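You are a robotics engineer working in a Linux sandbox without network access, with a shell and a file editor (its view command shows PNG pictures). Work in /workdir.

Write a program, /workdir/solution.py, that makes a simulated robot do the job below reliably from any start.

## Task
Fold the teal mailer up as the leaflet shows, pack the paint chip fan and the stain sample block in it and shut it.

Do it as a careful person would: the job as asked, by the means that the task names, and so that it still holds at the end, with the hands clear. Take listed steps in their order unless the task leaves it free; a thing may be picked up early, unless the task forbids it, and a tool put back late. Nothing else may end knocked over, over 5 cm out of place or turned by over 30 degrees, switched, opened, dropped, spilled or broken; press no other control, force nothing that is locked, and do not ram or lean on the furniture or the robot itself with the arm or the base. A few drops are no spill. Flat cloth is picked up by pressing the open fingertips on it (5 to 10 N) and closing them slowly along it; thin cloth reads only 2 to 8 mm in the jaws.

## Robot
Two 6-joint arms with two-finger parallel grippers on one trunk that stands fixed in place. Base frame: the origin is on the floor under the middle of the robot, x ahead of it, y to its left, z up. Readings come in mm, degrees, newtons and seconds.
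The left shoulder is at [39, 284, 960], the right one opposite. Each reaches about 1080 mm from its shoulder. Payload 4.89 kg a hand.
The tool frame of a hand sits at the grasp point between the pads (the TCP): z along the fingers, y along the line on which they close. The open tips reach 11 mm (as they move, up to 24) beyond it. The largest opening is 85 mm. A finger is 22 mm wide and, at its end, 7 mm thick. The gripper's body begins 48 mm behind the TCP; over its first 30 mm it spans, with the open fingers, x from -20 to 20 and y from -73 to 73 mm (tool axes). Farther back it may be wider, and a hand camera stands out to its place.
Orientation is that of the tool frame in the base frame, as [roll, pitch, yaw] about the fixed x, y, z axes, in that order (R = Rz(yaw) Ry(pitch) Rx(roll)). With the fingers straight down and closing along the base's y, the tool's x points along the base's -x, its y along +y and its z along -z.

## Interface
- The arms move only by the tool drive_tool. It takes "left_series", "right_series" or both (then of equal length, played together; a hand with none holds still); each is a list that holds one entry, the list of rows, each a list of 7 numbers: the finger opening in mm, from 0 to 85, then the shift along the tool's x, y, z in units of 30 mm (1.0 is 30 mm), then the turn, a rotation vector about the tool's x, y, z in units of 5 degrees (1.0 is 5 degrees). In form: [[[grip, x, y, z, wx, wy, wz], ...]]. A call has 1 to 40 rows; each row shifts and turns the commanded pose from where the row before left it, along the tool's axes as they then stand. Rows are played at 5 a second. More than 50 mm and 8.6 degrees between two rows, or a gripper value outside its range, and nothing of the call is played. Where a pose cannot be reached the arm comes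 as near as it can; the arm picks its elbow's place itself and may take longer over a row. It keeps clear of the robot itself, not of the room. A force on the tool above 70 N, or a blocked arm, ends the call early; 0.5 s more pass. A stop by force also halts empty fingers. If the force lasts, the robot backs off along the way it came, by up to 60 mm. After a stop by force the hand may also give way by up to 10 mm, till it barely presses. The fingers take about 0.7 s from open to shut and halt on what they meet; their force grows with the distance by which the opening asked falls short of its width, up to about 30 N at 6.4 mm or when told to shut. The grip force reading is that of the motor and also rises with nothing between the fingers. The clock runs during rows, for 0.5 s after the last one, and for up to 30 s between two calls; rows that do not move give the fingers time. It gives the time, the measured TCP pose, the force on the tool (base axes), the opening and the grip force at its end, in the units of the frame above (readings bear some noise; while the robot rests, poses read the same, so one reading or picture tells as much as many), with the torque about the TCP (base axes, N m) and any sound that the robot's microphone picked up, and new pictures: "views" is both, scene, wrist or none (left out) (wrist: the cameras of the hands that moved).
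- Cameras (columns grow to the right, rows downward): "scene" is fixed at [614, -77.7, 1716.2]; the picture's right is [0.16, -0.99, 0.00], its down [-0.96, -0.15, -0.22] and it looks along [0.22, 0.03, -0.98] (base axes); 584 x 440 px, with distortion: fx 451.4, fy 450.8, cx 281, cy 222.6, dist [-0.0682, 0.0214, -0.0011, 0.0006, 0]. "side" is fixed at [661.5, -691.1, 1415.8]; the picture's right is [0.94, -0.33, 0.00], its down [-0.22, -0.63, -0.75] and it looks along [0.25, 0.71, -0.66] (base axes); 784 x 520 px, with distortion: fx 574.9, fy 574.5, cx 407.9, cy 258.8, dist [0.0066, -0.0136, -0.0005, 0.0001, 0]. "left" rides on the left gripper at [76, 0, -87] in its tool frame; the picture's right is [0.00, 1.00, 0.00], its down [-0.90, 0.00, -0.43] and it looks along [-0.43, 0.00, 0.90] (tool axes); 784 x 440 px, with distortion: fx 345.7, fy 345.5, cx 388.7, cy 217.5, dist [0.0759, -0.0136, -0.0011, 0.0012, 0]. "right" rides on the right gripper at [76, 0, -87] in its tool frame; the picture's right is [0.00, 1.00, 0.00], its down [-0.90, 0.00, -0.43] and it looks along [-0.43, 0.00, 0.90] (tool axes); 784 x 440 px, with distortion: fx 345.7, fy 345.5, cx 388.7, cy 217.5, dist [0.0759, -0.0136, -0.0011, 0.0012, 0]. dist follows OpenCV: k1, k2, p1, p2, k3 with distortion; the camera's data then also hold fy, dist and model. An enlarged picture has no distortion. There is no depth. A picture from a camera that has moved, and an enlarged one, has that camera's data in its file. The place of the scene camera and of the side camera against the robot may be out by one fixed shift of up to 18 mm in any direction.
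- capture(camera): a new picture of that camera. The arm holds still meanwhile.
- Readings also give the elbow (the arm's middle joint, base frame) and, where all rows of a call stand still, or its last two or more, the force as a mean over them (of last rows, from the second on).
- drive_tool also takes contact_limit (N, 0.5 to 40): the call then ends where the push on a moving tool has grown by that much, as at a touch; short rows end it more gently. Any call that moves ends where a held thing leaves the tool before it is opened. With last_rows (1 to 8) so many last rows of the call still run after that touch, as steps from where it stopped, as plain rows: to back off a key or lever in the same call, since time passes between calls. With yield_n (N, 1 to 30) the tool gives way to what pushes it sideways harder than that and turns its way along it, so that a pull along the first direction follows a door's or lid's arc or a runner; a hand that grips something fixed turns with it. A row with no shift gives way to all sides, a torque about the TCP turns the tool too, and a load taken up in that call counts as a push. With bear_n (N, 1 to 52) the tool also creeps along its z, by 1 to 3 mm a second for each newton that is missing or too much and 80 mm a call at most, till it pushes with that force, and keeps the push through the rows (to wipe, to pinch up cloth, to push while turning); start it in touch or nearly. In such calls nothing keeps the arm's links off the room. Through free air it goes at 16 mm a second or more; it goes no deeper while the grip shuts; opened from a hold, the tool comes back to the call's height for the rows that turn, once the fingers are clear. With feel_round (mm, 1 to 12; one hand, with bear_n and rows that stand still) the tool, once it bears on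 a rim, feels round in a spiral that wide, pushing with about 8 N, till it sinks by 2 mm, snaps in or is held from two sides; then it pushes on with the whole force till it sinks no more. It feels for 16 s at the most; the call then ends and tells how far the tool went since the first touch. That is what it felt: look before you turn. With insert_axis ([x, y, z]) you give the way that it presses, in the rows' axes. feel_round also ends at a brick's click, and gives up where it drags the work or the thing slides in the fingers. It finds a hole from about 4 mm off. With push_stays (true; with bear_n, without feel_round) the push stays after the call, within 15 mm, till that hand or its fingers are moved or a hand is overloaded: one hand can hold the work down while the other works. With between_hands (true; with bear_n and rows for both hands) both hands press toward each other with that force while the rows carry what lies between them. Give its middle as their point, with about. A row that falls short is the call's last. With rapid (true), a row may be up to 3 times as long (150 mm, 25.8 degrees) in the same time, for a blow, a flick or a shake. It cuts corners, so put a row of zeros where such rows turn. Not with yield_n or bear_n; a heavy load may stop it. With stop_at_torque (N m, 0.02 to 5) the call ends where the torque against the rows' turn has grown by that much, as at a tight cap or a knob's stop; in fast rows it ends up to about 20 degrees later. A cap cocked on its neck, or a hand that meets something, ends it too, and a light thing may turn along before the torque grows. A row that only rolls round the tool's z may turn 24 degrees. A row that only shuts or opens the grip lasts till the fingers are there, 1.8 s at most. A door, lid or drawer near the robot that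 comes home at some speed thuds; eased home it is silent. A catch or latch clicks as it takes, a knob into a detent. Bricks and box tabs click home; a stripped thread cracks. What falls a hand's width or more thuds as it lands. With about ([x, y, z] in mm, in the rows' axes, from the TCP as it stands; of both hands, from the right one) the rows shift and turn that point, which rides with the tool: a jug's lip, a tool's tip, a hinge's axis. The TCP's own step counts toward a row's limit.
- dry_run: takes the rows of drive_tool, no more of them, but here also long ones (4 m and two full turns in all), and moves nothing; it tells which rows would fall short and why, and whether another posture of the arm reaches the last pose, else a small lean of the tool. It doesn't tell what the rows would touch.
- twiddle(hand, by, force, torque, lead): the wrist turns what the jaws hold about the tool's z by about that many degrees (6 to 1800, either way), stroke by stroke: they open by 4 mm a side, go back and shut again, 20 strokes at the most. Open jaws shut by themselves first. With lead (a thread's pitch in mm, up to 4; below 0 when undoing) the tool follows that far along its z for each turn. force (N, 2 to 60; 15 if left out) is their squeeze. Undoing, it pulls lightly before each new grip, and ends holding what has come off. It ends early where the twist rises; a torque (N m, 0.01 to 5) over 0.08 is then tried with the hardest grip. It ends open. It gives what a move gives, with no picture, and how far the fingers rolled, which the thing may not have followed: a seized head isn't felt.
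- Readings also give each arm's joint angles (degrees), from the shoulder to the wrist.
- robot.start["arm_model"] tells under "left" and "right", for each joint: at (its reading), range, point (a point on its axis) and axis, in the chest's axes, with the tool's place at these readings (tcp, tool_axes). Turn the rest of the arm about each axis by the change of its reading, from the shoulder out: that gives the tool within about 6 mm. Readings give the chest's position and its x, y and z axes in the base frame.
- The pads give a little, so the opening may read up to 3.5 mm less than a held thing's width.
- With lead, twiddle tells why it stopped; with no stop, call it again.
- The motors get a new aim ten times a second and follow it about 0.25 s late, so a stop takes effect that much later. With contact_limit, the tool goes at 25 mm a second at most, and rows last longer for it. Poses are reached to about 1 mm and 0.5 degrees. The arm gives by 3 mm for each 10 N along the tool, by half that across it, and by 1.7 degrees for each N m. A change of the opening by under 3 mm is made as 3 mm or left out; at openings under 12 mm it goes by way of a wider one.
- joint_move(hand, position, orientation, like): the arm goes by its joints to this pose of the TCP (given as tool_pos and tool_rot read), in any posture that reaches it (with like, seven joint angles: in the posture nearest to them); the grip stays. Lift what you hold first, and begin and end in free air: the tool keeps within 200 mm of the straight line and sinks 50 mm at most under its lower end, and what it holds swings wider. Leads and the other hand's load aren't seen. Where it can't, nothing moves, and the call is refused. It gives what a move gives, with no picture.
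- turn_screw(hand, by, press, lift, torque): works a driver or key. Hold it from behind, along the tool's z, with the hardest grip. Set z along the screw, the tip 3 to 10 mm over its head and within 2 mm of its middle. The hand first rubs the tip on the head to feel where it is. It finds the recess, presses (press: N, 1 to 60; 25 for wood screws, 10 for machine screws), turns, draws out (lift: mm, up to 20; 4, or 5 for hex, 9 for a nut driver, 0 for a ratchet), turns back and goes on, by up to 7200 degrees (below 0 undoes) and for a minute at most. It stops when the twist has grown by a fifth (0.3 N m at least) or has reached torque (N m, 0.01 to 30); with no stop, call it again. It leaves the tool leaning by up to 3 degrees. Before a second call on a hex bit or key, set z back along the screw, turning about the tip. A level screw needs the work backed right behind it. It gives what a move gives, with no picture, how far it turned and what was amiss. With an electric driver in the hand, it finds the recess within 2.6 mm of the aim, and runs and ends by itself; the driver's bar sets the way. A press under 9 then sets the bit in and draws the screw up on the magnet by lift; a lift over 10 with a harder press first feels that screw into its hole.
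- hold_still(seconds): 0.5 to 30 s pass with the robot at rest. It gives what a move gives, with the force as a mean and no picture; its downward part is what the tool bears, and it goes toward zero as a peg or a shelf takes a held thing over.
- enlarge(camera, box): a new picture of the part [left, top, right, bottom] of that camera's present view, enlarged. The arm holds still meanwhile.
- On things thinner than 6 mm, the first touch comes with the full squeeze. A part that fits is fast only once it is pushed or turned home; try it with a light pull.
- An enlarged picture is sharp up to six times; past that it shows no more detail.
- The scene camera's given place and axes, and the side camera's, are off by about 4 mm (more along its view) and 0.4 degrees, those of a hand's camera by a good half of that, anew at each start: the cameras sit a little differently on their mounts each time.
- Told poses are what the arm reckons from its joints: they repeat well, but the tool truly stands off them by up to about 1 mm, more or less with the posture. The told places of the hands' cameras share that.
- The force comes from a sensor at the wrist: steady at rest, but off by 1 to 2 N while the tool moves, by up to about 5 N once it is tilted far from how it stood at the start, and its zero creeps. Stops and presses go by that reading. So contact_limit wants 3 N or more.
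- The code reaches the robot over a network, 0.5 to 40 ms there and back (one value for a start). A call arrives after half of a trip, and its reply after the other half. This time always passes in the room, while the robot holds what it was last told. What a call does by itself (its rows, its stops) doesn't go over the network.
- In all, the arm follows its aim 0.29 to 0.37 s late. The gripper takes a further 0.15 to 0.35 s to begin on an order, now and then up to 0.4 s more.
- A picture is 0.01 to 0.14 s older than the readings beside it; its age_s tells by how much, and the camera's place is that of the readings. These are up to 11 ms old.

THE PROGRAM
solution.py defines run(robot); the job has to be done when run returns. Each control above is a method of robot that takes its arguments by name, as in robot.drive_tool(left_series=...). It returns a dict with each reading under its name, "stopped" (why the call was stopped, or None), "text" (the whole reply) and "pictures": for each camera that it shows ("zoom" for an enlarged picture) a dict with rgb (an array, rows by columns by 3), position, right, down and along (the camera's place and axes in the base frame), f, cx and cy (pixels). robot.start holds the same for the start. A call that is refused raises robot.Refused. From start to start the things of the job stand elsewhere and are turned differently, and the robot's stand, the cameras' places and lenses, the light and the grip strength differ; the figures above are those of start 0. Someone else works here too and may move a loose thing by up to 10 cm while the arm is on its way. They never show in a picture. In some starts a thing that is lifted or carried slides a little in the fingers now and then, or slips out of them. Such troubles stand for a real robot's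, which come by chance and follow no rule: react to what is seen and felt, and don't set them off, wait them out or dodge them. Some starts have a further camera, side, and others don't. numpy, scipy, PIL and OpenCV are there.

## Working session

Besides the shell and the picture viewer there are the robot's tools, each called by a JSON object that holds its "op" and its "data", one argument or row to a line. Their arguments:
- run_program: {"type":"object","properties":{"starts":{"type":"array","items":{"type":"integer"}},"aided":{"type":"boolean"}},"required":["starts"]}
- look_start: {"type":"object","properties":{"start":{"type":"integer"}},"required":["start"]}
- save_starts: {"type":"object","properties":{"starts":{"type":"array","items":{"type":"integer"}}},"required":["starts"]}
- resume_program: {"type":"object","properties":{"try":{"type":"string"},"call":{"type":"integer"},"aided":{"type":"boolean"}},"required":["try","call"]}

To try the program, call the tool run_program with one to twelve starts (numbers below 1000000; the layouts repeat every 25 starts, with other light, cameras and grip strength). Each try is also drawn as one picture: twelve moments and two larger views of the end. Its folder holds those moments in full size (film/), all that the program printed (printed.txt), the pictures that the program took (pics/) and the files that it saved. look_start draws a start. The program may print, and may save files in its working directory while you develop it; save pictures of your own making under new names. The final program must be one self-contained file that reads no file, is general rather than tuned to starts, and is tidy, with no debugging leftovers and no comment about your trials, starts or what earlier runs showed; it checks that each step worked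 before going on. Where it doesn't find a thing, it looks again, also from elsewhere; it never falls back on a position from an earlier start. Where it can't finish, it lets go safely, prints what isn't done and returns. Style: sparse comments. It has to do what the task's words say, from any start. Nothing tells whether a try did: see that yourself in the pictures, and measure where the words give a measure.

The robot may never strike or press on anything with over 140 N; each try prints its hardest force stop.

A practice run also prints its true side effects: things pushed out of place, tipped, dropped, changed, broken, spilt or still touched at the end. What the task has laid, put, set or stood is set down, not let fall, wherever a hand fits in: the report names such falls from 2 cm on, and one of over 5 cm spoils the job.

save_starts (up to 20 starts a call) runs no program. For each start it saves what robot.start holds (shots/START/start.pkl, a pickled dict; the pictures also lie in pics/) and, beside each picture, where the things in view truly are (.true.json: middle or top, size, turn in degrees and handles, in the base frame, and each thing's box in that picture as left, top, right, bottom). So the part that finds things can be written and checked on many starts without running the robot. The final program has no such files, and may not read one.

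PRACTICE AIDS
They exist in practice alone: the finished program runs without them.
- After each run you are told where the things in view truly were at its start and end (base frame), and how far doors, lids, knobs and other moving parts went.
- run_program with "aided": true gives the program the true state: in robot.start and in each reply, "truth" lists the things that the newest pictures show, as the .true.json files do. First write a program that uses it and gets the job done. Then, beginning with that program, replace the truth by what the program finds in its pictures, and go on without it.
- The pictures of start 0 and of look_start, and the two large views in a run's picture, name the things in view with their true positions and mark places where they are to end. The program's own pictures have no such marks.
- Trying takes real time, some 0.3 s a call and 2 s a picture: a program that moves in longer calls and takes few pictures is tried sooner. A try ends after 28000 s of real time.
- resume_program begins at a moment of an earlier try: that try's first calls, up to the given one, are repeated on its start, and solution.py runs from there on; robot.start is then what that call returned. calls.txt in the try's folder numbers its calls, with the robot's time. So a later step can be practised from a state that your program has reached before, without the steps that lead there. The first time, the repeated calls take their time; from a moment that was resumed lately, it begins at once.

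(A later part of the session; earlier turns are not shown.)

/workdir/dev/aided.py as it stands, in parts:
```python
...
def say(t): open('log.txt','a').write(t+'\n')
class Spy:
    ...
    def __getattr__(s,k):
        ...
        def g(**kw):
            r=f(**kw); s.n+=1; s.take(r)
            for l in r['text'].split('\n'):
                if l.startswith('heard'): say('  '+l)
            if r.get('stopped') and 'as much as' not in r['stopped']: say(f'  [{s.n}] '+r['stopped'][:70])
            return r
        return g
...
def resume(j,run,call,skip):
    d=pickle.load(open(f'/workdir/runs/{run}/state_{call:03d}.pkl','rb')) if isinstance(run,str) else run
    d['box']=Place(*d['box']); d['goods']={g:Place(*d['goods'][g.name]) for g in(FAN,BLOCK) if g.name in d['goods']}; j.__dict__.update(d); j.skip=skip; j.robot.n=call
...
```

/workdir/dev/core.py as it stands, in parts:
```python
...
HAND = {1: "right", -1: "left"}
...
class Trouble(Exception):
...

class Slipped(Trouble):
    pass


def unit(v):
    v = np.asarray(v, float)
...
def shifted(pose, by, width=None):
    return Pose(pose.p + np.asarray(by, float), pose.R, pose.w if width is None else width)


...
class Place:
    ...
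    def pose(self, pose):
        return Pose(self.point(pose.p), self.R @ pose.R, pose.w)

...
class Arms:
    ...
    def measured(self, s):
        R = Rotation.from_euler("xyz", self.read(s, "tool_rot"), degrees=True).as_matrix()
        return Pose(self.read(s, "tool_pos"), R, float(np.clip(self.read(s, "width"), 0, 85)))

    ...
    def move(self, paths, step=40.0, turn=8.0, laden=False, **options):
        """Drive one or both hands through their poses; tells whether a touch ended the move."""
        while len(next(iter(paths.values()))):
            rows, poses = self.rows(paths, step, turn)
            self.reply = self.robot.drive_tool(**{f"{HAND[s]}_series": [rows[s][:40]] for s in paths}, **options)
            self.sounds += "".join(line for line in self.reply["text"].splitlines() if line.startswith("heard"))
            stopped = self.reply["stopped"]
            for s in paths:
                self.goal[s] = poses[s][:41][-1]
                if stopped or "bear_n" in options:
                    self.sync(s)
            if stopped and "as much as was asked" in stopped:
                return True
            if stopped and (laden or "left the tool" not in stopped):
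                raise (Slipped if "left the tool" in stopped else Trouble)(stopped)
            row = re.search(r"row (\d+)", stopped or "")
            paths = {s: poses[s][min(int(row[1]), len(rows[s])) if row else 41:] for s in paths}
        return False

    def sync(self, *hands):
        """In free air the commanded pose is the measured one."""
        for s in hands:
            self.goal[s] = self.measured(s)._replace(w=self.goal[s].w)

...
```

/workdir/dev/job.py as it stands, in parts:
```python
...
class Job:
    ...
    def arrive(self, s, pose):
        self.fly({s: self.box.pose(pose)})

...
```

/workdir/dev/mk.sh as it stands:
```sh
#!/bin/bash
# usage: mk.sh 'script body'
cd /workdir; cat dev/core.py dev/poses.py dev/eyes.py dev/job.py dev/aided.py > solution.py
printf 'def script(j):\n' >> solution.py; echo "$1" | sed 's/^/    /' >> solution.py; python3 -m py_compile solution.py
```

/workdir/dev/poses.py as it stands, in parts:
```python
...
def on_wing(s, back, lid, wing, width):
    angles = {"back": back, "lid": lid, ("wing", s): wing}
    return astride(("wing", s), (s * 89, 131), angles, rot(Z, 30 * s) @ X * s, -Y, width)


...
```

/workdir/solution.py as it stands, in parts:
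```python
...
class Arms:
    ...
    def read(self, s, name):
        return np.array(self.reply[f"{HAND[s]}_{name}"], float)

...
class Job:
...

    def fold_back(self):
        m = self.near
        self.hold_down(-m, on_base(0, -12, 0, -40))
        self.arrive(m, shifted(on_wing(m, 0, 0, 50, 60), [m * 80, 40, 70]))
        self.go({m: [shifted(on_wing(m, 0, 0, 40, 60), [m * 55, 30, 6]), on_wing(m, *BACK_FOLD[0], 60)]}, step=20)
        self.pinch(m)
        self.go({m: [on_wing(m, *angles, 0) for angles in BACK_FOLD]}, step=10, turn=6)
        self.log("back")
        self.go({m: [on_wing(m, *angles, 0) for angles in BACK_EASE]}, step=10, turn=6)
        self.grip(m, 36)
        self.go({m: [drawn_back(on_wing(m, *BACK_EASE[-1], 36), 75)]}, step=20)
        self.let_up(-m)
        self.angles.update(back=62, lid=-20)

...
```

{"op": "resume_program", "data": {
  "try": "050_start15",
  "call": 25,
  "aided": true
}}

```text
start 15: the program ran to its end; ended at 66 s after 10 calls; force stops 0; side effects: wj mailer is still touched; wj mailer left dust is still touched; picture: runs/053_start15/film.png
truly, at the start (base frame, mm): teal mailer middle [798.0, 17.0, 723.0], turned 22.0 degrees; paint chip fan middle [690.0, 387.0, 731.0], turned 155.0 degrees; teal mailer inside top [797.0, 20.0, 725.0], turned 22.0 degrees; stain sample block middle [839.0, -242.0, 731.0], turned 131.0 degrees; teal mailer tuck flap middle [707.0, 241.0, 723.0], turned to -0.0 degrees (shut 90.0, open 0.0); teal mailer left lid wing middle [639.0, 129.0, 723.0], turned to 0.0 degrees (shut 90.0, open 0.0); teal mailer lid middle [736.0, 169.0, 723.0], turned to -0.0 degrees (shut 90.0, open 0.0); teal mailer left back ear middle [663.0, 50.0, 723.0], turned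 to 0.0 degrees (shut 90.0, open 0.0); teal mailer back wall middle [767.0, 94.0, 723.0], turned to -0.0 degrees (shut 90.0, open 0.0); teal mailer right lid wing middle [834.0, 208.0, 723.0], turned to 0.0 degrees (shut 90.0, open 0.0); teal mailer left outer wall middle [682.0, -30.0, 723.0], turned to -0.0 degrees (shut 90.0, open 0.0); teal mailer left wall top middle [650.0, -43.0, 723.0], turned to -0.0 degrees (shut 90.0, open 0.0); teal mailer left inner wall middle [618.0, -56.0, 723.0], turned to -0.0 degrees (shut 90.0, open 0.0); teal mailer right back ear middle [872.0, 135.0, 723.0], turned to 0.0 degrees (shut 90.0, open 0.0)
truly, at the end (base frame, mm): teal mailer middle [622.0, 0.0, 723.0], turned 0.0 degrees; paint chip fan middle [690.0, 387.0, 731.0], turned 155.0 degrees; teal mailer inside top [622.0, 4.0, 725.0], turned 0.0 degrees; stain sample block middle [839.0, -242.0, 731.0], turned 131.0 degrees; teal mailer left lid wing middle [519.0, 164.0, 735.0], turned to 29.3 degrees (shut 90.0, open 0.0); teal mailer front wall middle [622.0, -83.0, 723.0], turned to 0.1 degrees (shut 90.0, open 0.0); teal mailer left back ear middle [509.0, 81.0, 723.0], turned to 0.0 degrees (shut 90.0, open 0.0); teal mailer lid middle [621.0, 164.0, 724.0], turned to -0.0 degrees (shut 90.0, open 0.0); teal mailer back wall middle [621.0, 83.0, 723.0], turned to 0.0 degrees (shut 90.0, open 0.0); teal mailer left front ear middle [510.0, -82.0, 723.0], turned to 0.0 degrees (shut 90.0, open 0.0); teal mailer right front ear middle [735.0, -81.0, 724.0], turned to 0.0 degrees (shut 90.0, open 0.0); teal mailer left outer wall middle [497.0, -1.0, 723.0], turned to -0.6 degrees (shut 90.0, open 0.0); teal mailer right outer wall middle [747.0, 1.0, 724.0],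 turned to 0.0 degrees (shut 90.0, open 0.0); teal mailer tuck flap middle [620.0, 242.0, 724.0], turned to 0.0 degrees (shut 90.0, open 0.0); teal mailer left wall top middle [462.0, -1.0, 723.0], turned to 0.0 degrees (shut 90.0, open 0.0); teal mailer right back ear middle [734.0, 82.0, 724.0], turned to 0.0 degrees (shut 90.0, open 0.0)
truly, parts that move: teal mailer tuck flap turns from 90 (shut) to 0 (open) degrees: -0 at the start, -0 to -0 on the way, 0 at the end; teal mailer left lid wing turns from 90 (shut) to 0 (open) degrees: 0 at the start, 0 to 29.3 on the way, 29.3 at the end; teal mailer lid turns from 90 (shut) to 0 (open) degrees: -0 at the start, -0 to -0 on the way, -0 at the end; teal mailer left back ear turns from 90 (shut) to 0 (open) degrees: 0 at the start, 0 to 0 on the way, 0 at the end; teal mailer back wall turns from 90 (shut) to 0 (open) degrees: -0 at the start, -0 to -0 on the way, 0 at the end; teal mailer right lid wing turns from 90 (shut) to 0 (open) degrees: 0 at the start, 0 to 0 on the way, 0 at the end; teal mailer left outer wall turns from 90 (shut) to 0 (open) degrees: -0 at the start, -0.6 to -0 on the way, -0.6 at the end; teal mailer left wall top turns from 90 (shut) to 0 (open) degrees: -0 at the start, -0 to -0 on the way, 0 at the end
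DONE
```

```bash
cd /workdir && cat runs/053_start15/log.txt | cut -c1-260; python3 - <<'E'
import re
for r in ('050_start15','053_start15'):
    s=open(f'/workdir/runs/{r}/solution.py').read()
    i=s.find('def fold_back'); print(r, s[i:i+100][:60])
E
```

```text
[29 t57] held err [-0.7 -0.1  0.5] rot [0.  0.  0.1] w85 J[-23.   10.9   0.  112.   97.3  36.2  58.9]|r[ 0  3 31]|[-1  0] -0 
[31 t62] arrived err [0. 0. 0.] rot [0. 0. 0.] w60 J[ -3.   39.9   0.  157.2 236.2  58.6  88.3]|r[ 0  3 38]|[-1  0] -0 
[-180.2  183.6   93.1][-180.   183.1   92.8]
[33 t64] in err [ 0.3 -1.  -0.3] rot [-0.  -0.1 -0.1] w60 J[  5.9  69.1   0.  134.9 265.5  66.   93.7]|r[ 0  4 38]|[-1  0] -0 
clock: 64.3
left_tool_pos: [513.2, 139.8, 736.6]
left_tool_rot: [-116.6, -14.5, -115.5]
left_ft_force: [2.6, 0.3, 0.7]
left_wrist_torque: [0.0, 0.18, -0.2]
left_width: 60.1
left_grasp_force: 0.1
left_joint angles: [5.9, 69.1, 0.0, 134.9, 265.5, 66.0, 93.7]
left_elbow: [454.0, 371.9, 1112.0]
right_tool_pos: [621.2, -28.4, 750.4]
right_tool_rot: [-179.1, 41.4, -88.1]
right_ft_force: [-0.2, 3.8, 38.0]
right_still pressing with: 38
right_wrist_torque: [0.32, 0.11, 0.17]
right_width: 0.0
right_grasp_force: 33.9
right_joint angles: [9.6, 45.3, 0.0, 105.2, 158.4, 49.3, -79.0]
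right_elbow: [357.2, -36
[35 t66] shut err [ 0.8 -0.   0.6] rot [ 0.3 -0.1  0.3] w3 J[  5.8  69.2   0.  134.8 265.9  66.   93.4]|r[ 1  3 38]|[0 0] -0 lW=29
050_start15 def fold_back(self):
        m = self.near
        self.hold
053_start15 def fold_back(self):
        m = self.near
        self.hold
```

```bash
cd /workdir && dev/mk.sh "resume(j,'050_start15',25,'fold the back'); m=j.near
def L(t):
    r=j.arms.reply; say(f'{t} {j.robot.n} {r[\"clock\"]} stopped={r[\"stopped\"]} '+' / '.join(l for l in r['text'].splitlines() if not l.startswith(('left_','right_','chest','clock')))[:500]+str(j.box.local(j.arms.measured(m).p))+str(j.box.local(j.arms.goal[m].p))+str(j.arms.force(m)))
j.hold_down(-m, on_base(0, -12, 0, -40)); L('held')
j.arrive(m, shifted(on_wing(m, 0, 0, 50, 60), [m * 80, 40, 70])); L('arrived')
j.go({m: [shifted(on_wing(m, 0, 0, 40, 60), [m * 55, 30, 6]), on_wing(m, *BACK_FOLD[0], 60)]}, step=20); L('in')
j.grip(m,0); L('shut')"
```

```text
(no output)
```

{"op": "resume_program", "data": {
  "try": "050_start15",
  "call": 25,
  "aided": true
}}

```text
start 15: the program ran to its end; ended at 64 s after 6 calls; force stops 0; side effects: wj mailer is still touched; picture: runs/054_start15/film.png
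truly, at the start (base frame, mm): teal mailer middle [798.0, 17.0, 723.0], turned 22.0 degrees; paint chip fan middle [690.0, 387.0, 731.0], turned 155.0 degrees; teal mailer inside top [797.0, 20.0, 725.0], turned 22.0 degrees; stain sample block middle [839.0, -242.0, 731.0], turned 131.0 degrees; teal mailer tuck flap middle [707.0, 241.0, 723.0], turned to -0.0 degrees (shut 90.0, open 0.0); teal mailer left lid wing middle [639.0, 129.0, 723.0], turned to 0.0 degrees (shut 90.0, open 0.0); teal mailer lid middle [736.0, 169.0, 723.0], turned to -0.0 degrees (shut 90.0, open 0.0); teal mailer left back ear middle [663.0, 50.0, 723.0], turned to 0.0 degrees (shut 90.0, open 0.0); teal mailer back wall middle [767.0, 94.0, 723.0], turned to -0.0 degrees (shut 90.0, open 0.0); teal mailer right lid wing middle [834.0, 208.0, 723.0], turned to 0.0 degrees (shut 90.0, open 0.0); teal mailer left outer wall middle [682.0, -30.0, 723.0], turned to -0.0 degrees (shut 90.0, open 0.0); teal mailer left wall top middle [650.0, -43.0, 723.0], turned to -0.0 degrees (shut 90.0, open 0.0); teal mailer left inner wall middle [618.0, -56.0, 723.0], turned to -0.0 degrees (shut 90.0, open 0.0); teal mailer right back ear middle [872.0, 135.0, 723.0], turned to 0.0 degrees (shut 90.0, open 0.0)
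truly, at the end (base frame, mm): teal mailer middle [621.0, 0.0, 723.0], turned 1.0 degrees; paint chip fan middle [690.0, 387.0, 731.0], turned 155.0 degrees; teal mailer inside top [621.0, 4.0, 725.0], turned 1.0 degrees; stain sample block middle [839.0, -242.0, 731.0], turned 131.0 degrees; teal mailer front wall middle [622.0, -82.0, 723.0], turned to 0.0 degrees (shut 90.0, open 0.0); teal mailer left lid wing middle [515.0, 164.0, 724.0], turned to 0.0 degrees (shut 90.0, open 0.0); teal mailer back wall middle [620.0, 84.0, 723.0], turned to 0.0 degrees (shut 90.0, open 0.0); teal mailer left front ear middle [510.0, -82.0, 723.0], turned to 0.0 degrees (shut 90.0, open 0.0); teal mailer right front ear middle [735.0, -80.0, 724.0], turned to 0.0 degrees (shut 90.0, open 0.0); teal mailer left outer wall middle [496.0, -1.0, 723.0], turned to -0.6 degrees (shut 90.0, open 0.0); teal mailer left back ear middle [508.0, 81.0, 723.0], turned to 0.0 degrees (shut 90.0, open 0.0); teal mailer right outer wall middle [746.0, 2.0, 724.0], turned to -0.0 degrees (shut 90.0, open 0.0); teal mailer right back ear middle [733.0, 83.0, 724.0], turned to 0.0 degrees (shut 90.0, open 0.0); teal mailer left wall top middle [461.0, -1.0, 723.0], turned to 0.0 degrees (shut 90.0, open 0.0); teal mailer right wall top middle [781.0, 2.0, 724.0], turned to 0.0 degrees (shut 90.0, open 0.0); teal mailer lid middle [620.0, 165.0, 724.0], turned to 0.0 degrees (shut 90.0, open 0.0)
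truly, parts that move: teal mailer tuck flap turns from 90 (shut) to 0 (open) degrees: -0 at the start, -0 to -0 on the way, 0 at the end; teal mailer left lid wing turns from 90 (shut) to 0 (open) degrees: 0 at the start, 0 to 0 on the way, 0 at the end; teal mailer lid turns from 90 (shut) to 0 (open) degrees: -0 at the start, -0 to -0 on the way, 0 at the end; teal mailer left back ear turns from 90 (shut) to 0 (open) degrees: 0 at the start, 0 to 0 on the way, 0 at the end; teal mailer back wall turns from 90 (shut) to 0 (open) degrees: -0 at the start, -0 to -0 on the way, 0 at the end; teal mailer right lid wing turns from 90 (shut) to 0 (open) degrees: 0 at the start, 0 to 0 on the way, 0 at the end; teal mailer left outer wall turns from 90 (shut) to 0 (open) degrees: -0 at the start, -0.6 to -0 on the way, -0.6 at the end; teal mailer left wall top turns from 90 (shut) to 0 (open) degrees: -0 at the start, -0 to -0 on the way, 0 at the end
DONE
```

```bash
cd /workdir && cat runs/054_start15/log.txt | cut -c1-700
```

```text
held 28 57.2 stopped=None right joints allow a turn about the tool's z of: [250.0, -90.0][-25.4 288.8 271.1][-24.7 288.8 270.6][ 1.9  0.  -0. ]
arrived 29 61.0 stopped=None left joints allow a turn about the tool's z of: [260.0, -80.0][-180.9  182.8   93.5][-180.9  182.8   93.5][2.8 0.2 0.6]
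in 30 62.1 stopped=None left hand out of reach, approached as far as the arm can: row 2 (row 2: the arm would meet the robot's body; short by 6.0 mm and 1.0 degrees) / left joints allow a turn about the tool's z of: [260.0, -80.0][-172.1  179.2   64.6][-106.2  143.1   15.4][2.4 0.5 0.2]
shut 31 64.1 stopped=None left joints allow a turn about the tool's z of: [260.0, -80.0][-171.6  179.7   64.4][-106.2  143.1   15.4][2.8 0.3 0. ]
```

```bash
cd /workdir; cat dev/fake.py; grep -l "out of reach" runs/0[345]*/printed.txt runs/0[345]*/log.txt 2>/dev/null | head
```

```text
"""offline: run the whole plan on a perfect robot, checking joints/reach/leaflet"""
import sys,json,glob
for f in('core','poses','check'): exec(open(f'/workdir/dev/{f}.py').read())
exec(open('/workdir/dev/job.py').read())
EDGES={**{k:570 for k in range(25)},**{k:620 for k in(0,1,3,6,10,16,17,23)},14:670}
class Robot:
    def __init__(s,k):
        st=pickle.load(open(f'/workdir/shots/{k}/start.pkl','rb'));s.start=st;s.log=[];s.t=0
        s.P={h:Pose(np.array(st[HAND[h]+'_tool_pos']),Rotation.from_euler('xyz',st[HAND[h]+'_tool_rot'],degrees=True).as_matrix(),85) for h in HAND}
    def drive_tool(s,**kw):
        ser={h:kw[HAND[h]+'_series'][0] for h in HAND if HAND[h]+'_series' in kw};n=len(next(iter(ser.values())));stop=None
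        if 'contact_limit' in kw and kw['contact_limit']!=6: n=max(1,n//2);stop='as much as was asked'
        for i in range(n):
            for h,rows in ser.items():
                r=np.array(rows[i]);P=s.P[h];assert np.linalg.norm(r[1:4])*30<50 and np.linalg.norm(r[4:])*5<8.6 and 0<=r[0]<=85,r
                s.P[h]=Pose(P.p+P.R@r[1:4]*30,P.R@Rotation.from_rotvec(r[4:]*5,degrees=True).as_matrix(),r[0])
            s.log.append((s.job.step,dict(s.P)))
        s.t+=.2*n+.5
        o={'stopped':stop,'text':'heard click'}
        for h,P in s.P.items(): o.update({HAND[h]+'_tool_pos':P.p,HAND[h]+'_tool_rot':Rotation.from_matrix(P.R).as_euler('xyz',degrees=True),HAND[h]+'_width':P.w})
        return o
class J(Job):
    tries=1
    def log(s,*t):pass
    def calibrate(s,*a):pass
    def in_tray(s,*a):return True
    def locate(s,g):return s.goods[g]
    def view(s,c):return type('V',(),dict(misfit=lambda *a:0))()
    def pinch(s,h,*a):s.grip(h,0)
    def look(s):s.park(*HAND)
    def look_closely(s,h,g):return True
    def survey(s):
        T={t['name']:t for f in glob.glob(f'/workdir/shots/{s.k}/pics/*.true.json') for t in json.load(open(f))['things']};s.bench=721.8;s.edge=EDGES[s.k]
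        pl=lambda n:Place([*T[n]['centre'][:2],s.bench],T[n]['yaw']);s.box=pl('teal mailer');s.goods={g:pl(g.name) for g in(FAN,BLOCK)};s.look()
        for x,y in[(0, 260), (-20, 480), (110, 300), (110, 480)]:s.step=f'ov{x},{y}';s.fly({h:overview(s.edge+x,-h*y,s.bench) for h in HAND})
        s.info=[round(s.room(g,s.goods[g])) for g in(FAN,BLOCK)]
    def make_room(s,g):
        super().make_room(g);s.info.append((g.name[0],*(s.goods[g].origin[:2]-[s.edge,0]).round().astype(int).tolist(),round(s.room(g,s.goods[g]))))
for k in map(int,sys.argv[1:]):
    r=Robot(k);j=J(r);r.job=j;j.k=k
    try:j.do()
    except Trouble as e:print('trouble',j.step,e)
    q={h:[r.start[HAND[h]+'_joint angles'][i] for i in range(6)] for h in HAND};q={h:[AM[HAND[h]]['at'][i] for i in(0,1,3,4,5,6)] for h in HAND};W={};last={};S={};low=[]
    def put(n,v,lim):
        if v<lim:W[step,n]=min(W.get((step,n),1e9),v)
    for step,PP in r.log:
        for h,P in PP.items():
            if last.get(h) is P:continue
            last[h]=P;q[h],e,jp=ik(h,P,q[h]);a=q[h];L=HAND[h][0].upper();S[h]=np.vstack([arm_spheres(jp,None),P.p-P.R[:,2]*90,P.p-P.R[:,2]*150])
            for n,v in dict(j6=175-abs(a[5]),j5=min(a[4]-12,168-a[4]),j4=min(a[3]+66,273-a[3]),j3=min(a[2]-15,164-a[2]),j2=112-a[1]).items():put(L+n,v,4)
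            put(L+'reach',-e,-1)
            c=np.vstack([b[0]+(CO*b[1])@b[2].T for n,b in world_boxes(P)]);al=np.vstack([S[h]+55*X,c]);al=al[al[:,2]<722+330]
            if len(al):put(L+'leaf',(j.edge+390+.35*np.minimum(al[:,2]-722,266)-al[:,0]).min(),0)
            if not step.startswith(('move','pack','slide the')):low+=[p-[j.edge,0,0] for p in c if p[2]<722+30 and p[0]>j.edge and abs(p[1])>235]
        if len(S)==2:put('arms',np.linalg.norm(S[1][:,None]-S[-1],axis=2).min()-100,10)
    print(k,f't{r.t:.0f}',j.info,'low',np.round(np.abs(low).max(0)) if low else'',', '.join(f'{s[:14]}:{n} {v:.0f}' for(s,n),v in W.items()))
runs/044_start15/printed.txt
runs/054_start15/log.txt
```

```bash
cd /workdir && sed -i 's/j3=min(a\[2\]-15,164-a\[2\])/j3=min(a[2]-15,152-a[2])/' dev/fake.py && sed -i 's/if v<lim:W/if v<lim:W/' dev/fake.py && python3 dev/fake.py 15 7 2>&1 | tail -4 | cut -c1-900; grep "out of reach" runs/044_start15/printed.txt | cut -c1-250 | head -5
cat > dev/dry.py <<'E'
resume(j,'050_start15',25,'fold the back')
def dry(s,path):
    rows,_=j.arms.rows({s:[j.box.pose(p) for p in path]},25,8)
    t=j.robot.dry_run(**{HAND[s]+'_series':[rows[s][:40]]})['text']
    return ' '.join(re.findall(r'short by [\d.]+',t)[:1]) or ('ok' if 'short' not in t else t[:100])
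m=-1
j.arrive(m, shifted(on_wing(m, 0, 0, 60, 60), [m * 40, 60, 150]))
V={'old':[(50,80,40,70),(40,55,30,6)],'a':[(62,62,45,70),(45,48,35,6)],'b':[(62,55,70,70),(45,42,60,8)],'c':[(70,55,60,70),(50,42,50,10)]}
for n,v in V.items():
    o=[]
    for du in(0,10,20,30,45):
        path=[shifted(on_wing(m,0,0,a,60),[m*(x+du),y,z]) for a,x,y,z in v]+[shifted(on_wing(m,0,0,30,60),[m*du,0,0])]
        o.append(dry(m,path))
    say(f'{n} {o}')
say(j.robot.last['text'][:300])
E
dev/mk.sh "$(cat dev/dry.py)"
```

```text
        ~~~~^^
  File "<string>", line 512, in do
  File "<string>", line 85, in attempt
AttributeError: 'Robot' object has no attribute 'Refused'
left hand out of reach, approached as far as the arm can: row 10 (row 10: the arm would meet the other arm; short by 23.0 mm and 4.0 degrees)
right hand out of reach, approached as far as the arm can: row 10 (row 10: the arm would meet the other arm; short by 30.0 mm and 5.0 degrees)
```

{"op": "resume_program", "data": {
  "try": "050_start15",
  "call": 25,
  "aided": true
}}

```text
start 15: the program ran to its end; ended at 49 s after 21 calls; force stops 0; side effects: none; picture: runs/055_start15/film.png
truly, at the start (base frame, mm): teal mailer middle [798.0, 17.0, 723.0], turned 22.0 degrees; paint chip fan middle [690.0, 387.0, 731.0], turned 155.0 degrees; teal mailer inside top [797.0, 20.0, 725.0], turned 22.0 degrees; stain sample block middle [839.0, -242.0, 731.0], turned 131.0 degrees; teal mailer tuck flap middle [707.0, 241.0, 723.0], turned to -0.0 degrees (shut 90.0, open 0.0); teal mailer left lid wing middle [639.0, 129.0, 723.0], turned to 0.0 degrees (shut 90.0, open 0.0); teal mailer lid middle [736.0, 169.0, 723.0], turned to -0.0 degrees (shut 90.0, open 0.0); teal mailer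 left back ear middle [663.0, 50.0, 723.0], turned to 0.0 degrees (shut 90.0, open 0.0); teal mailer back wall middle [767.0, 94.0, 723.0], turned to -0.0 degrees (shut 90.0, open 0.0); teal mailer right lid wing middle [834.0, 208.0, 723.0], turned to 0.0 degrees (shut 90.0, open 0.0); teal mailer left outer wall middle [682.0, -30.0, 723.0], turned to -0.0 degrees (shut 90.0, open 0.0); teal mailer left wall top middle [650.0, -43.0, 723.0], turned to -0.0 degrees (shut 90.0, open 0.0); teal mailer left inner wall middle [618.0, -56.0, 723.0], turned to -0.0 degrees (shut 90.0, open 0.0); teal mailer right back ear middle [872.0, 135.0, 723.0], turned to 0.0 degrees (shut 90.0, open 0.0)
truly, at the end (base frame, mm): teal mailer middle [621.0, 0.0, 724.0], turned 1.0 degrees; paint chip fan middle [690.0, 387.0, 731.0], turned 155.0 degrees; teal mailer inside top [621.0, 4.0, 725.0], turned 1.0 degrees; stain sample block middle [839.0, -242.0, 731.0], turned 131.0 degrees; teal mailer left lid wing middle [515.0, 164.0, 724.0], turned to 0.0 degrees (shut 90.0, open 0.0); teal mailer left back ear middle [508.0, 81.0, 724.0], turned to 0.0 degrees (shut 90.0, open 0.0); teal mailer lid middle [620.0, 165.0, 724.0], turned to 0.0 degrees (shut 90.0, open 0.0); teal mailer tuck flap middle [619.0, 243.0, 724.0], turned to 0.0 degrees (shut 90.0, open 0.0); teal mailer back wall middle [620.0, 84.0, 724.0], turned to -0.0 degrees (shut 90.0, open 0.0); teal mailer left outer wall middle [496.0, -1.0, 723.0], turned to -0.6 degrees (shut 90.0, open 0.0); teal mailer left wall top middle [461.0, -1.0, 723.0], turned to 0.0 degrees (shut 90.0, open 0.0); teal mailer left inner wall middle [427.0, -1.0, 723.0], turned to 0.0 degrees (shut 90.0, open 0.0); teal mailer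 right lid wing middle [725.0, 166.0, 724.0], turned to 0.0 degrees (shut 90.0, open 0.0); teal mailer right back ear middle [733.0, 83.0, 724.0], turned to -0.0 degrees (shut 90.0, open 0.0); teal mailer left front ear middle [509.0, -82.0, 724.0], turned to 0.0 degrees (shut 90.0, open 0.0); teal mailer front wall middle [622.0, -82.0, 724.0], turned to -0.0 degrees (shut 90.0, open 0.0)
truly, parts that move: teal mailer tuck flap turns from 90 (shut) to 0 (open) degrees: -0 at the start, -0 to -0 on the way, 0 at the end; teal mailer left lid wing turns from 90 (shut) to 0 (open) degrees: 0 at the start, 0 to 0 on the way, 0 at the end; teal mailer lid turns from 90 (shut) to 0 (open) degrees: -0 at the start, -0 to -0 on the way, 0 at the end; teal mailer left back ear turns from 90 (shut) to 0 (open) degrees: 0 at the start, 0 to 0 on the way, 0 at the end; teal mailer back wall turns from 90 (shut) to 0 (open) degrees: -0 at the start, -0 to -0 on the way, -0 at the end; teal mailer right lid wing turns from 90 (shut) to 0 (open) degrees: 0 at the start, 0 to 0 on the way, 0 at the end; teal mailer left outer wall turns from 90 (shut) to 0 (open) degrees: -0 at the start, -0.6 to -0 on the way, -0.6 at the end; teal mailer left wall top turns from 90 (shut) to 0 (open) degrees: -0 at the start, -0 to -0 on the way, 0 at the end
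DONE
```

```bash
cd /workdir && cat runs/055_start15/log.txt | cut -c1-500
```

```text
old ['short by 19.0', 'short by 13.0', 'short by 9.0', 'short by 23.0', 'short by 23.0']
a ['ok', 'ok', 'short by 16.0', 'short by 4.0', 'short by 16.0']
b ['ok', 'short by 11.0', 'short by 23.0', 'short by 10.0', 'short by 21.0']
c ['ok', 'ok', 'ok', 'short by 8.0', 'short by 19.0']
left hand would fall short: row 7, 8, 9, 10 (row 7: the arm would meet the robot's body; short by 19.0 mm and 6.0 degrees; another posture of the arm reaches the last pose)
```

```bash
cd /workdir && cat > dev/dry.py <<'E'
resume(j,'050_start15',25,'fold the back')
def dry(s,path):
    rows,_=j.arms.rows({s:[j.box.pose(p) for p in path]},45,8)
    return 'short' not in j.robot.dry_run(**{HAND[s]+'_series':[rows[s][:40]]})['text']
m=-1
j.arrive(m, shifted(on_wing(m, 0, 0, 60, 60), [m * 20, 30, 100]))
for a,dz in ((30,0),(45,6),(60,10),(60,70)):
    o=[]
    for dv in(-100,-50,0,40,100):
        lo,hi=-20,180
        for _ in range(5):
            du=(lo+hi)/2
            if dry(m,[shifted(on_wing(m,0,0,a,60),[m*du,dv,dz])]): lo=du
            else: hi=du
        o.append(round(lo))
    say(f'{a} {dz} {o}')
E
dev/mk.sh "$(cat dev/dry.py)"; sed -i 's/^class Robot:/class Robot:\n    class Refused(Exception):pass/; s/^    tries=1$/    def attempt(s,step,action,done):s.step=step;action();s.look()/' dev/fake.py; python3 dev/fake.py 15 7 2>&1 | tail -4 | cut -c1-900
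```

```text
                                                ~~~~~~^^
  File "<string>", line 512, in <lambda>
  File "<string>", line 363, in roll_side
AttributeError: 'J' object has no attribute 'verbose'
```

{"op": "resume_program", "data": {
  "try": "050_start15",
  "call": 25,
  "aided": true
}}

```text
start 15: the program ran to its end; ended at 50 s after 101 calls; force stops 0; side effects: none; picture: runs/056_start15/film.png
truly, at the start (base frame, mm): teal mailer middle [798.0, 17.0, 723.0], turned 22.0 degrees; paint chip fan middle [690.0, 387.0, 731.0], turned 155.0 degrees; teal mailer inside top [797.0, 20.0, 725.0], turned 22.0 degrees; stain sample block middle [839.0, -242.0, 731.0], turned 131.0 degrees; teal mailer tuck flap middle [707.0, 241.0, 723.0], turned to -0.0 degrees (shut 90.0, open 0.0); teal mailer left lid wing middle [639.0, 129.0, 723.0], turned to 0.0 degrees (shut 90.0, open 0.0); teal mailer lid middle [736.0, 169.0, 723.0], turned to -0.0 degrees (shut 90.0, open 0.0); teal mailer left back ear middle [663.0, 50.0, 723.0], turned to 0.0 degrees (shut 90.0, open 0.0); teal mailer back wall middle [767.0, 94.0, 723.0], turned to -0.0 degrees (shut 90.0, open 0.0); teal mailer right lid wing middle [834.0, 208.0, 723.0], turned to 0.0 degrees (shut 90.0, open 0.0); teal mailer left outer wall middle [682.0, -30.0, 723.0], turned to -0.0 degrees (shut 90.0, open 0.0); teal mailer left wall top middle [650.0, -43.0, 723.0], turned to -0.0 degrees (shut 90.0, open 0.0); teal mailer left inner wall middle [618.0, -56.0, 723.0], turned to -0.0 degrees (shut 90.0, open 0.0); teal mailer right back ear middle [872.0, 135.0, 723.0], turned to 0.0 degrees (shut 90.0, open 0.0)
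truly, at the end (base frame, mm): teal mailer middle [621.0, 0.0, 724.0], turned 1.0 degrees; paint chip fan middle [690.0, 387.0, 731.0], turned 155.0 degrees; teal mailer inside top [621.0, 4.0, 725.0], turned 1.0 degrees; stain sample block middle [839.0, -242.0, 731.0], turned 131.0 degrees; teal mailer left lid wing middle [515.0, 164.0, 724.0], turned to 0.0 degrees (shut 90.0, open 0.0); teal mailer left back ear middle [508.0, 81.0, 724.0], turned to 0.0 degrees (shut 90.0, open 0.0); teal mailer lid middle [620.0, 165.0, 724.0], turned to 0.0 degrees (shut 90.0, open 0.0); teal mailer tuck flap middle [619.0, 243.0, 724.0], turned to 0.0 degrees (shut 90.0, open 0.0); teal mailer back wall middle [620.0, 84.0, 724.0], turned to -0.0 degrees (shut 90.0, open 0.0); teal mailer left outer wall middle [496.0, -1.0, 723.0], turned to -0.6 degrees (shut 90.0, open 0.0); teal mailer left wall top middle [461.0, -1.0, 723.0], turned to 0.0 degrees (shut 90.0, open 0.0); teal mailer left inner wall middle [427.0, -1.0, 723.0], turned to 0.0 degrees (shut 90.0, open 0.0); teal mailer right lid wing middle [725.0, 166.0, 724.0], turned to 0.0 degrees (shut 90.0, open 0.0); teal mailer right back ear middle [733.0, 83.0, 724.0], turned to -0.0 degrees (shut 90.0, open 0.0); teal mailer left front ear middle [509.0, -82.0, 724.0], turned to 0.0 degrees (shut 90.0, open 0.0); teal mailer front wall middle [622.0, -82.0, 724.0], turned to -0.0 degrees (shut 90.0, open 0.0)
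truly, parts that move: teal mailer tuck flap turns from 90 (shut) to 0 (open) degrees: -0 at the start, -0 to -0 on the way, 0 at the end; teal mailer left lid wing turns from 90 (shut) to 0 (open) degrees: 0 at the start, 0 to 0 on the way, 0 at the end; teal mailer lid turns from 90 (shut) to 0 (open) degrees: -0 at the start, -0 to -0 on the way, 0 at the end; teal mailer left back ear turns from 90 (shut) to 0 (open) degrees: 0 at the start, 0 to 0 on the way, 0 at the end; teal mailer back wall turns from 90 (shut) to 0 (open) degrees: -0 at the start, -0 to -0 on the way, -0 at the end; teal mailer right lid wing turns from 90 (shut) to 0 (open) degrees: 0 at the start, 0 to 0 on the way, 0 at the end; teal mailer left outer wall turns from 90 (shut) to 0 (open) degrees: -0 at the start, -0.6 to -0 on the way, -0.6 at the end; teal mailer left wall top turns from 90 (shut) to 0 (open) degrees: -0 at the start, -0 to -0 on the way, 0 at the end
DONE
```

```bash
cd /workdir && cat runs/056_start15/log.txt | cut -c1-300
```

```text
30 0 [80, 74, 42, 24, 5]
45 6 [92, 86, 80, 61, 30]
60 10 [174, 174, 136, 111, 86]
60 70 [174, 174, 149, 111, 80]
```

```bash
cd /workdir && python3 - <<'E'
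s=open('dev/job.py').read()
s=s.replace('''shifted(on_wing(m, 0, 0, 50, 60), [m * 80, 40, 70]))''','''shifted(on_wing(m, 0, 0, 62, 60), [m * 62, 25, 70]))''')
s=s.replace('''[shifted(on_wing(m, 0, 0, 40, 60), [m * 55, 30, 6]), on_wing''','''[shifted(on_wing(m, 0, 0, 48, 60), [m * 46, 18, 4]), on_wing''')
open('dev/job.py','w').write(s)
s=open('dev/core.py').read()
old='''            stopped = self.reply["stopped"]
            for s in paths:
                self.goal[s] = poses[s][:41][-1]
                if stopped or "bear_n" in options:
                    self.sync(s)
'''
new='''            stopped = self.reply["stopped"]
            for s in paths:
                self.goal[s] = poses[s][:41][-1]
                if "out of reach" in self.reply["text"] and np.linalg.norm(self.goal[s].p - self.measured(s).p) > 10:
                    stopped = stopped or f"the {HAND[s]} hand fell short of its pose"
            if stopped or "bear_n" in options:
                self.sync(*paths)
'''
assert old in s
s=s.replace(old,new)
s=s.replace('''class Slipped(Trouble):
    pass


''','').replace('''raise (Slipped if "left the tool" in stopped else Trouble)(stopped)''','raise Trouble(stopped)')
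open('dev/core.py','w').write(s)
s=open('dev/aided.py').read()
s=s.replace("""                if l.startswith('heard'): say('  '+l)
""","""                if l.startswith('heard'): say('  '+l)
                if 'out of reach' in l: say(f'  [{s.n}] SHORT '+l[:5]+l[l.find(':'):][:130])
""")
open('dev/aided.py','w').write(s)
E
grep -n Slipped dev/core.py dev/job.py dev/aided.py; sed -i 's/^class J(Job):/class J(Job):\n    verbose=False/' dev/fake.py; python3 dev/fake.py 15 7 2>&1 | tail -2 | cut -c1-700; dev/mk.sh 'j.limit=4; j.do()'
```

```text
  File "<string>", line 231, in read
KeyError: 'right_grasp_force'
```

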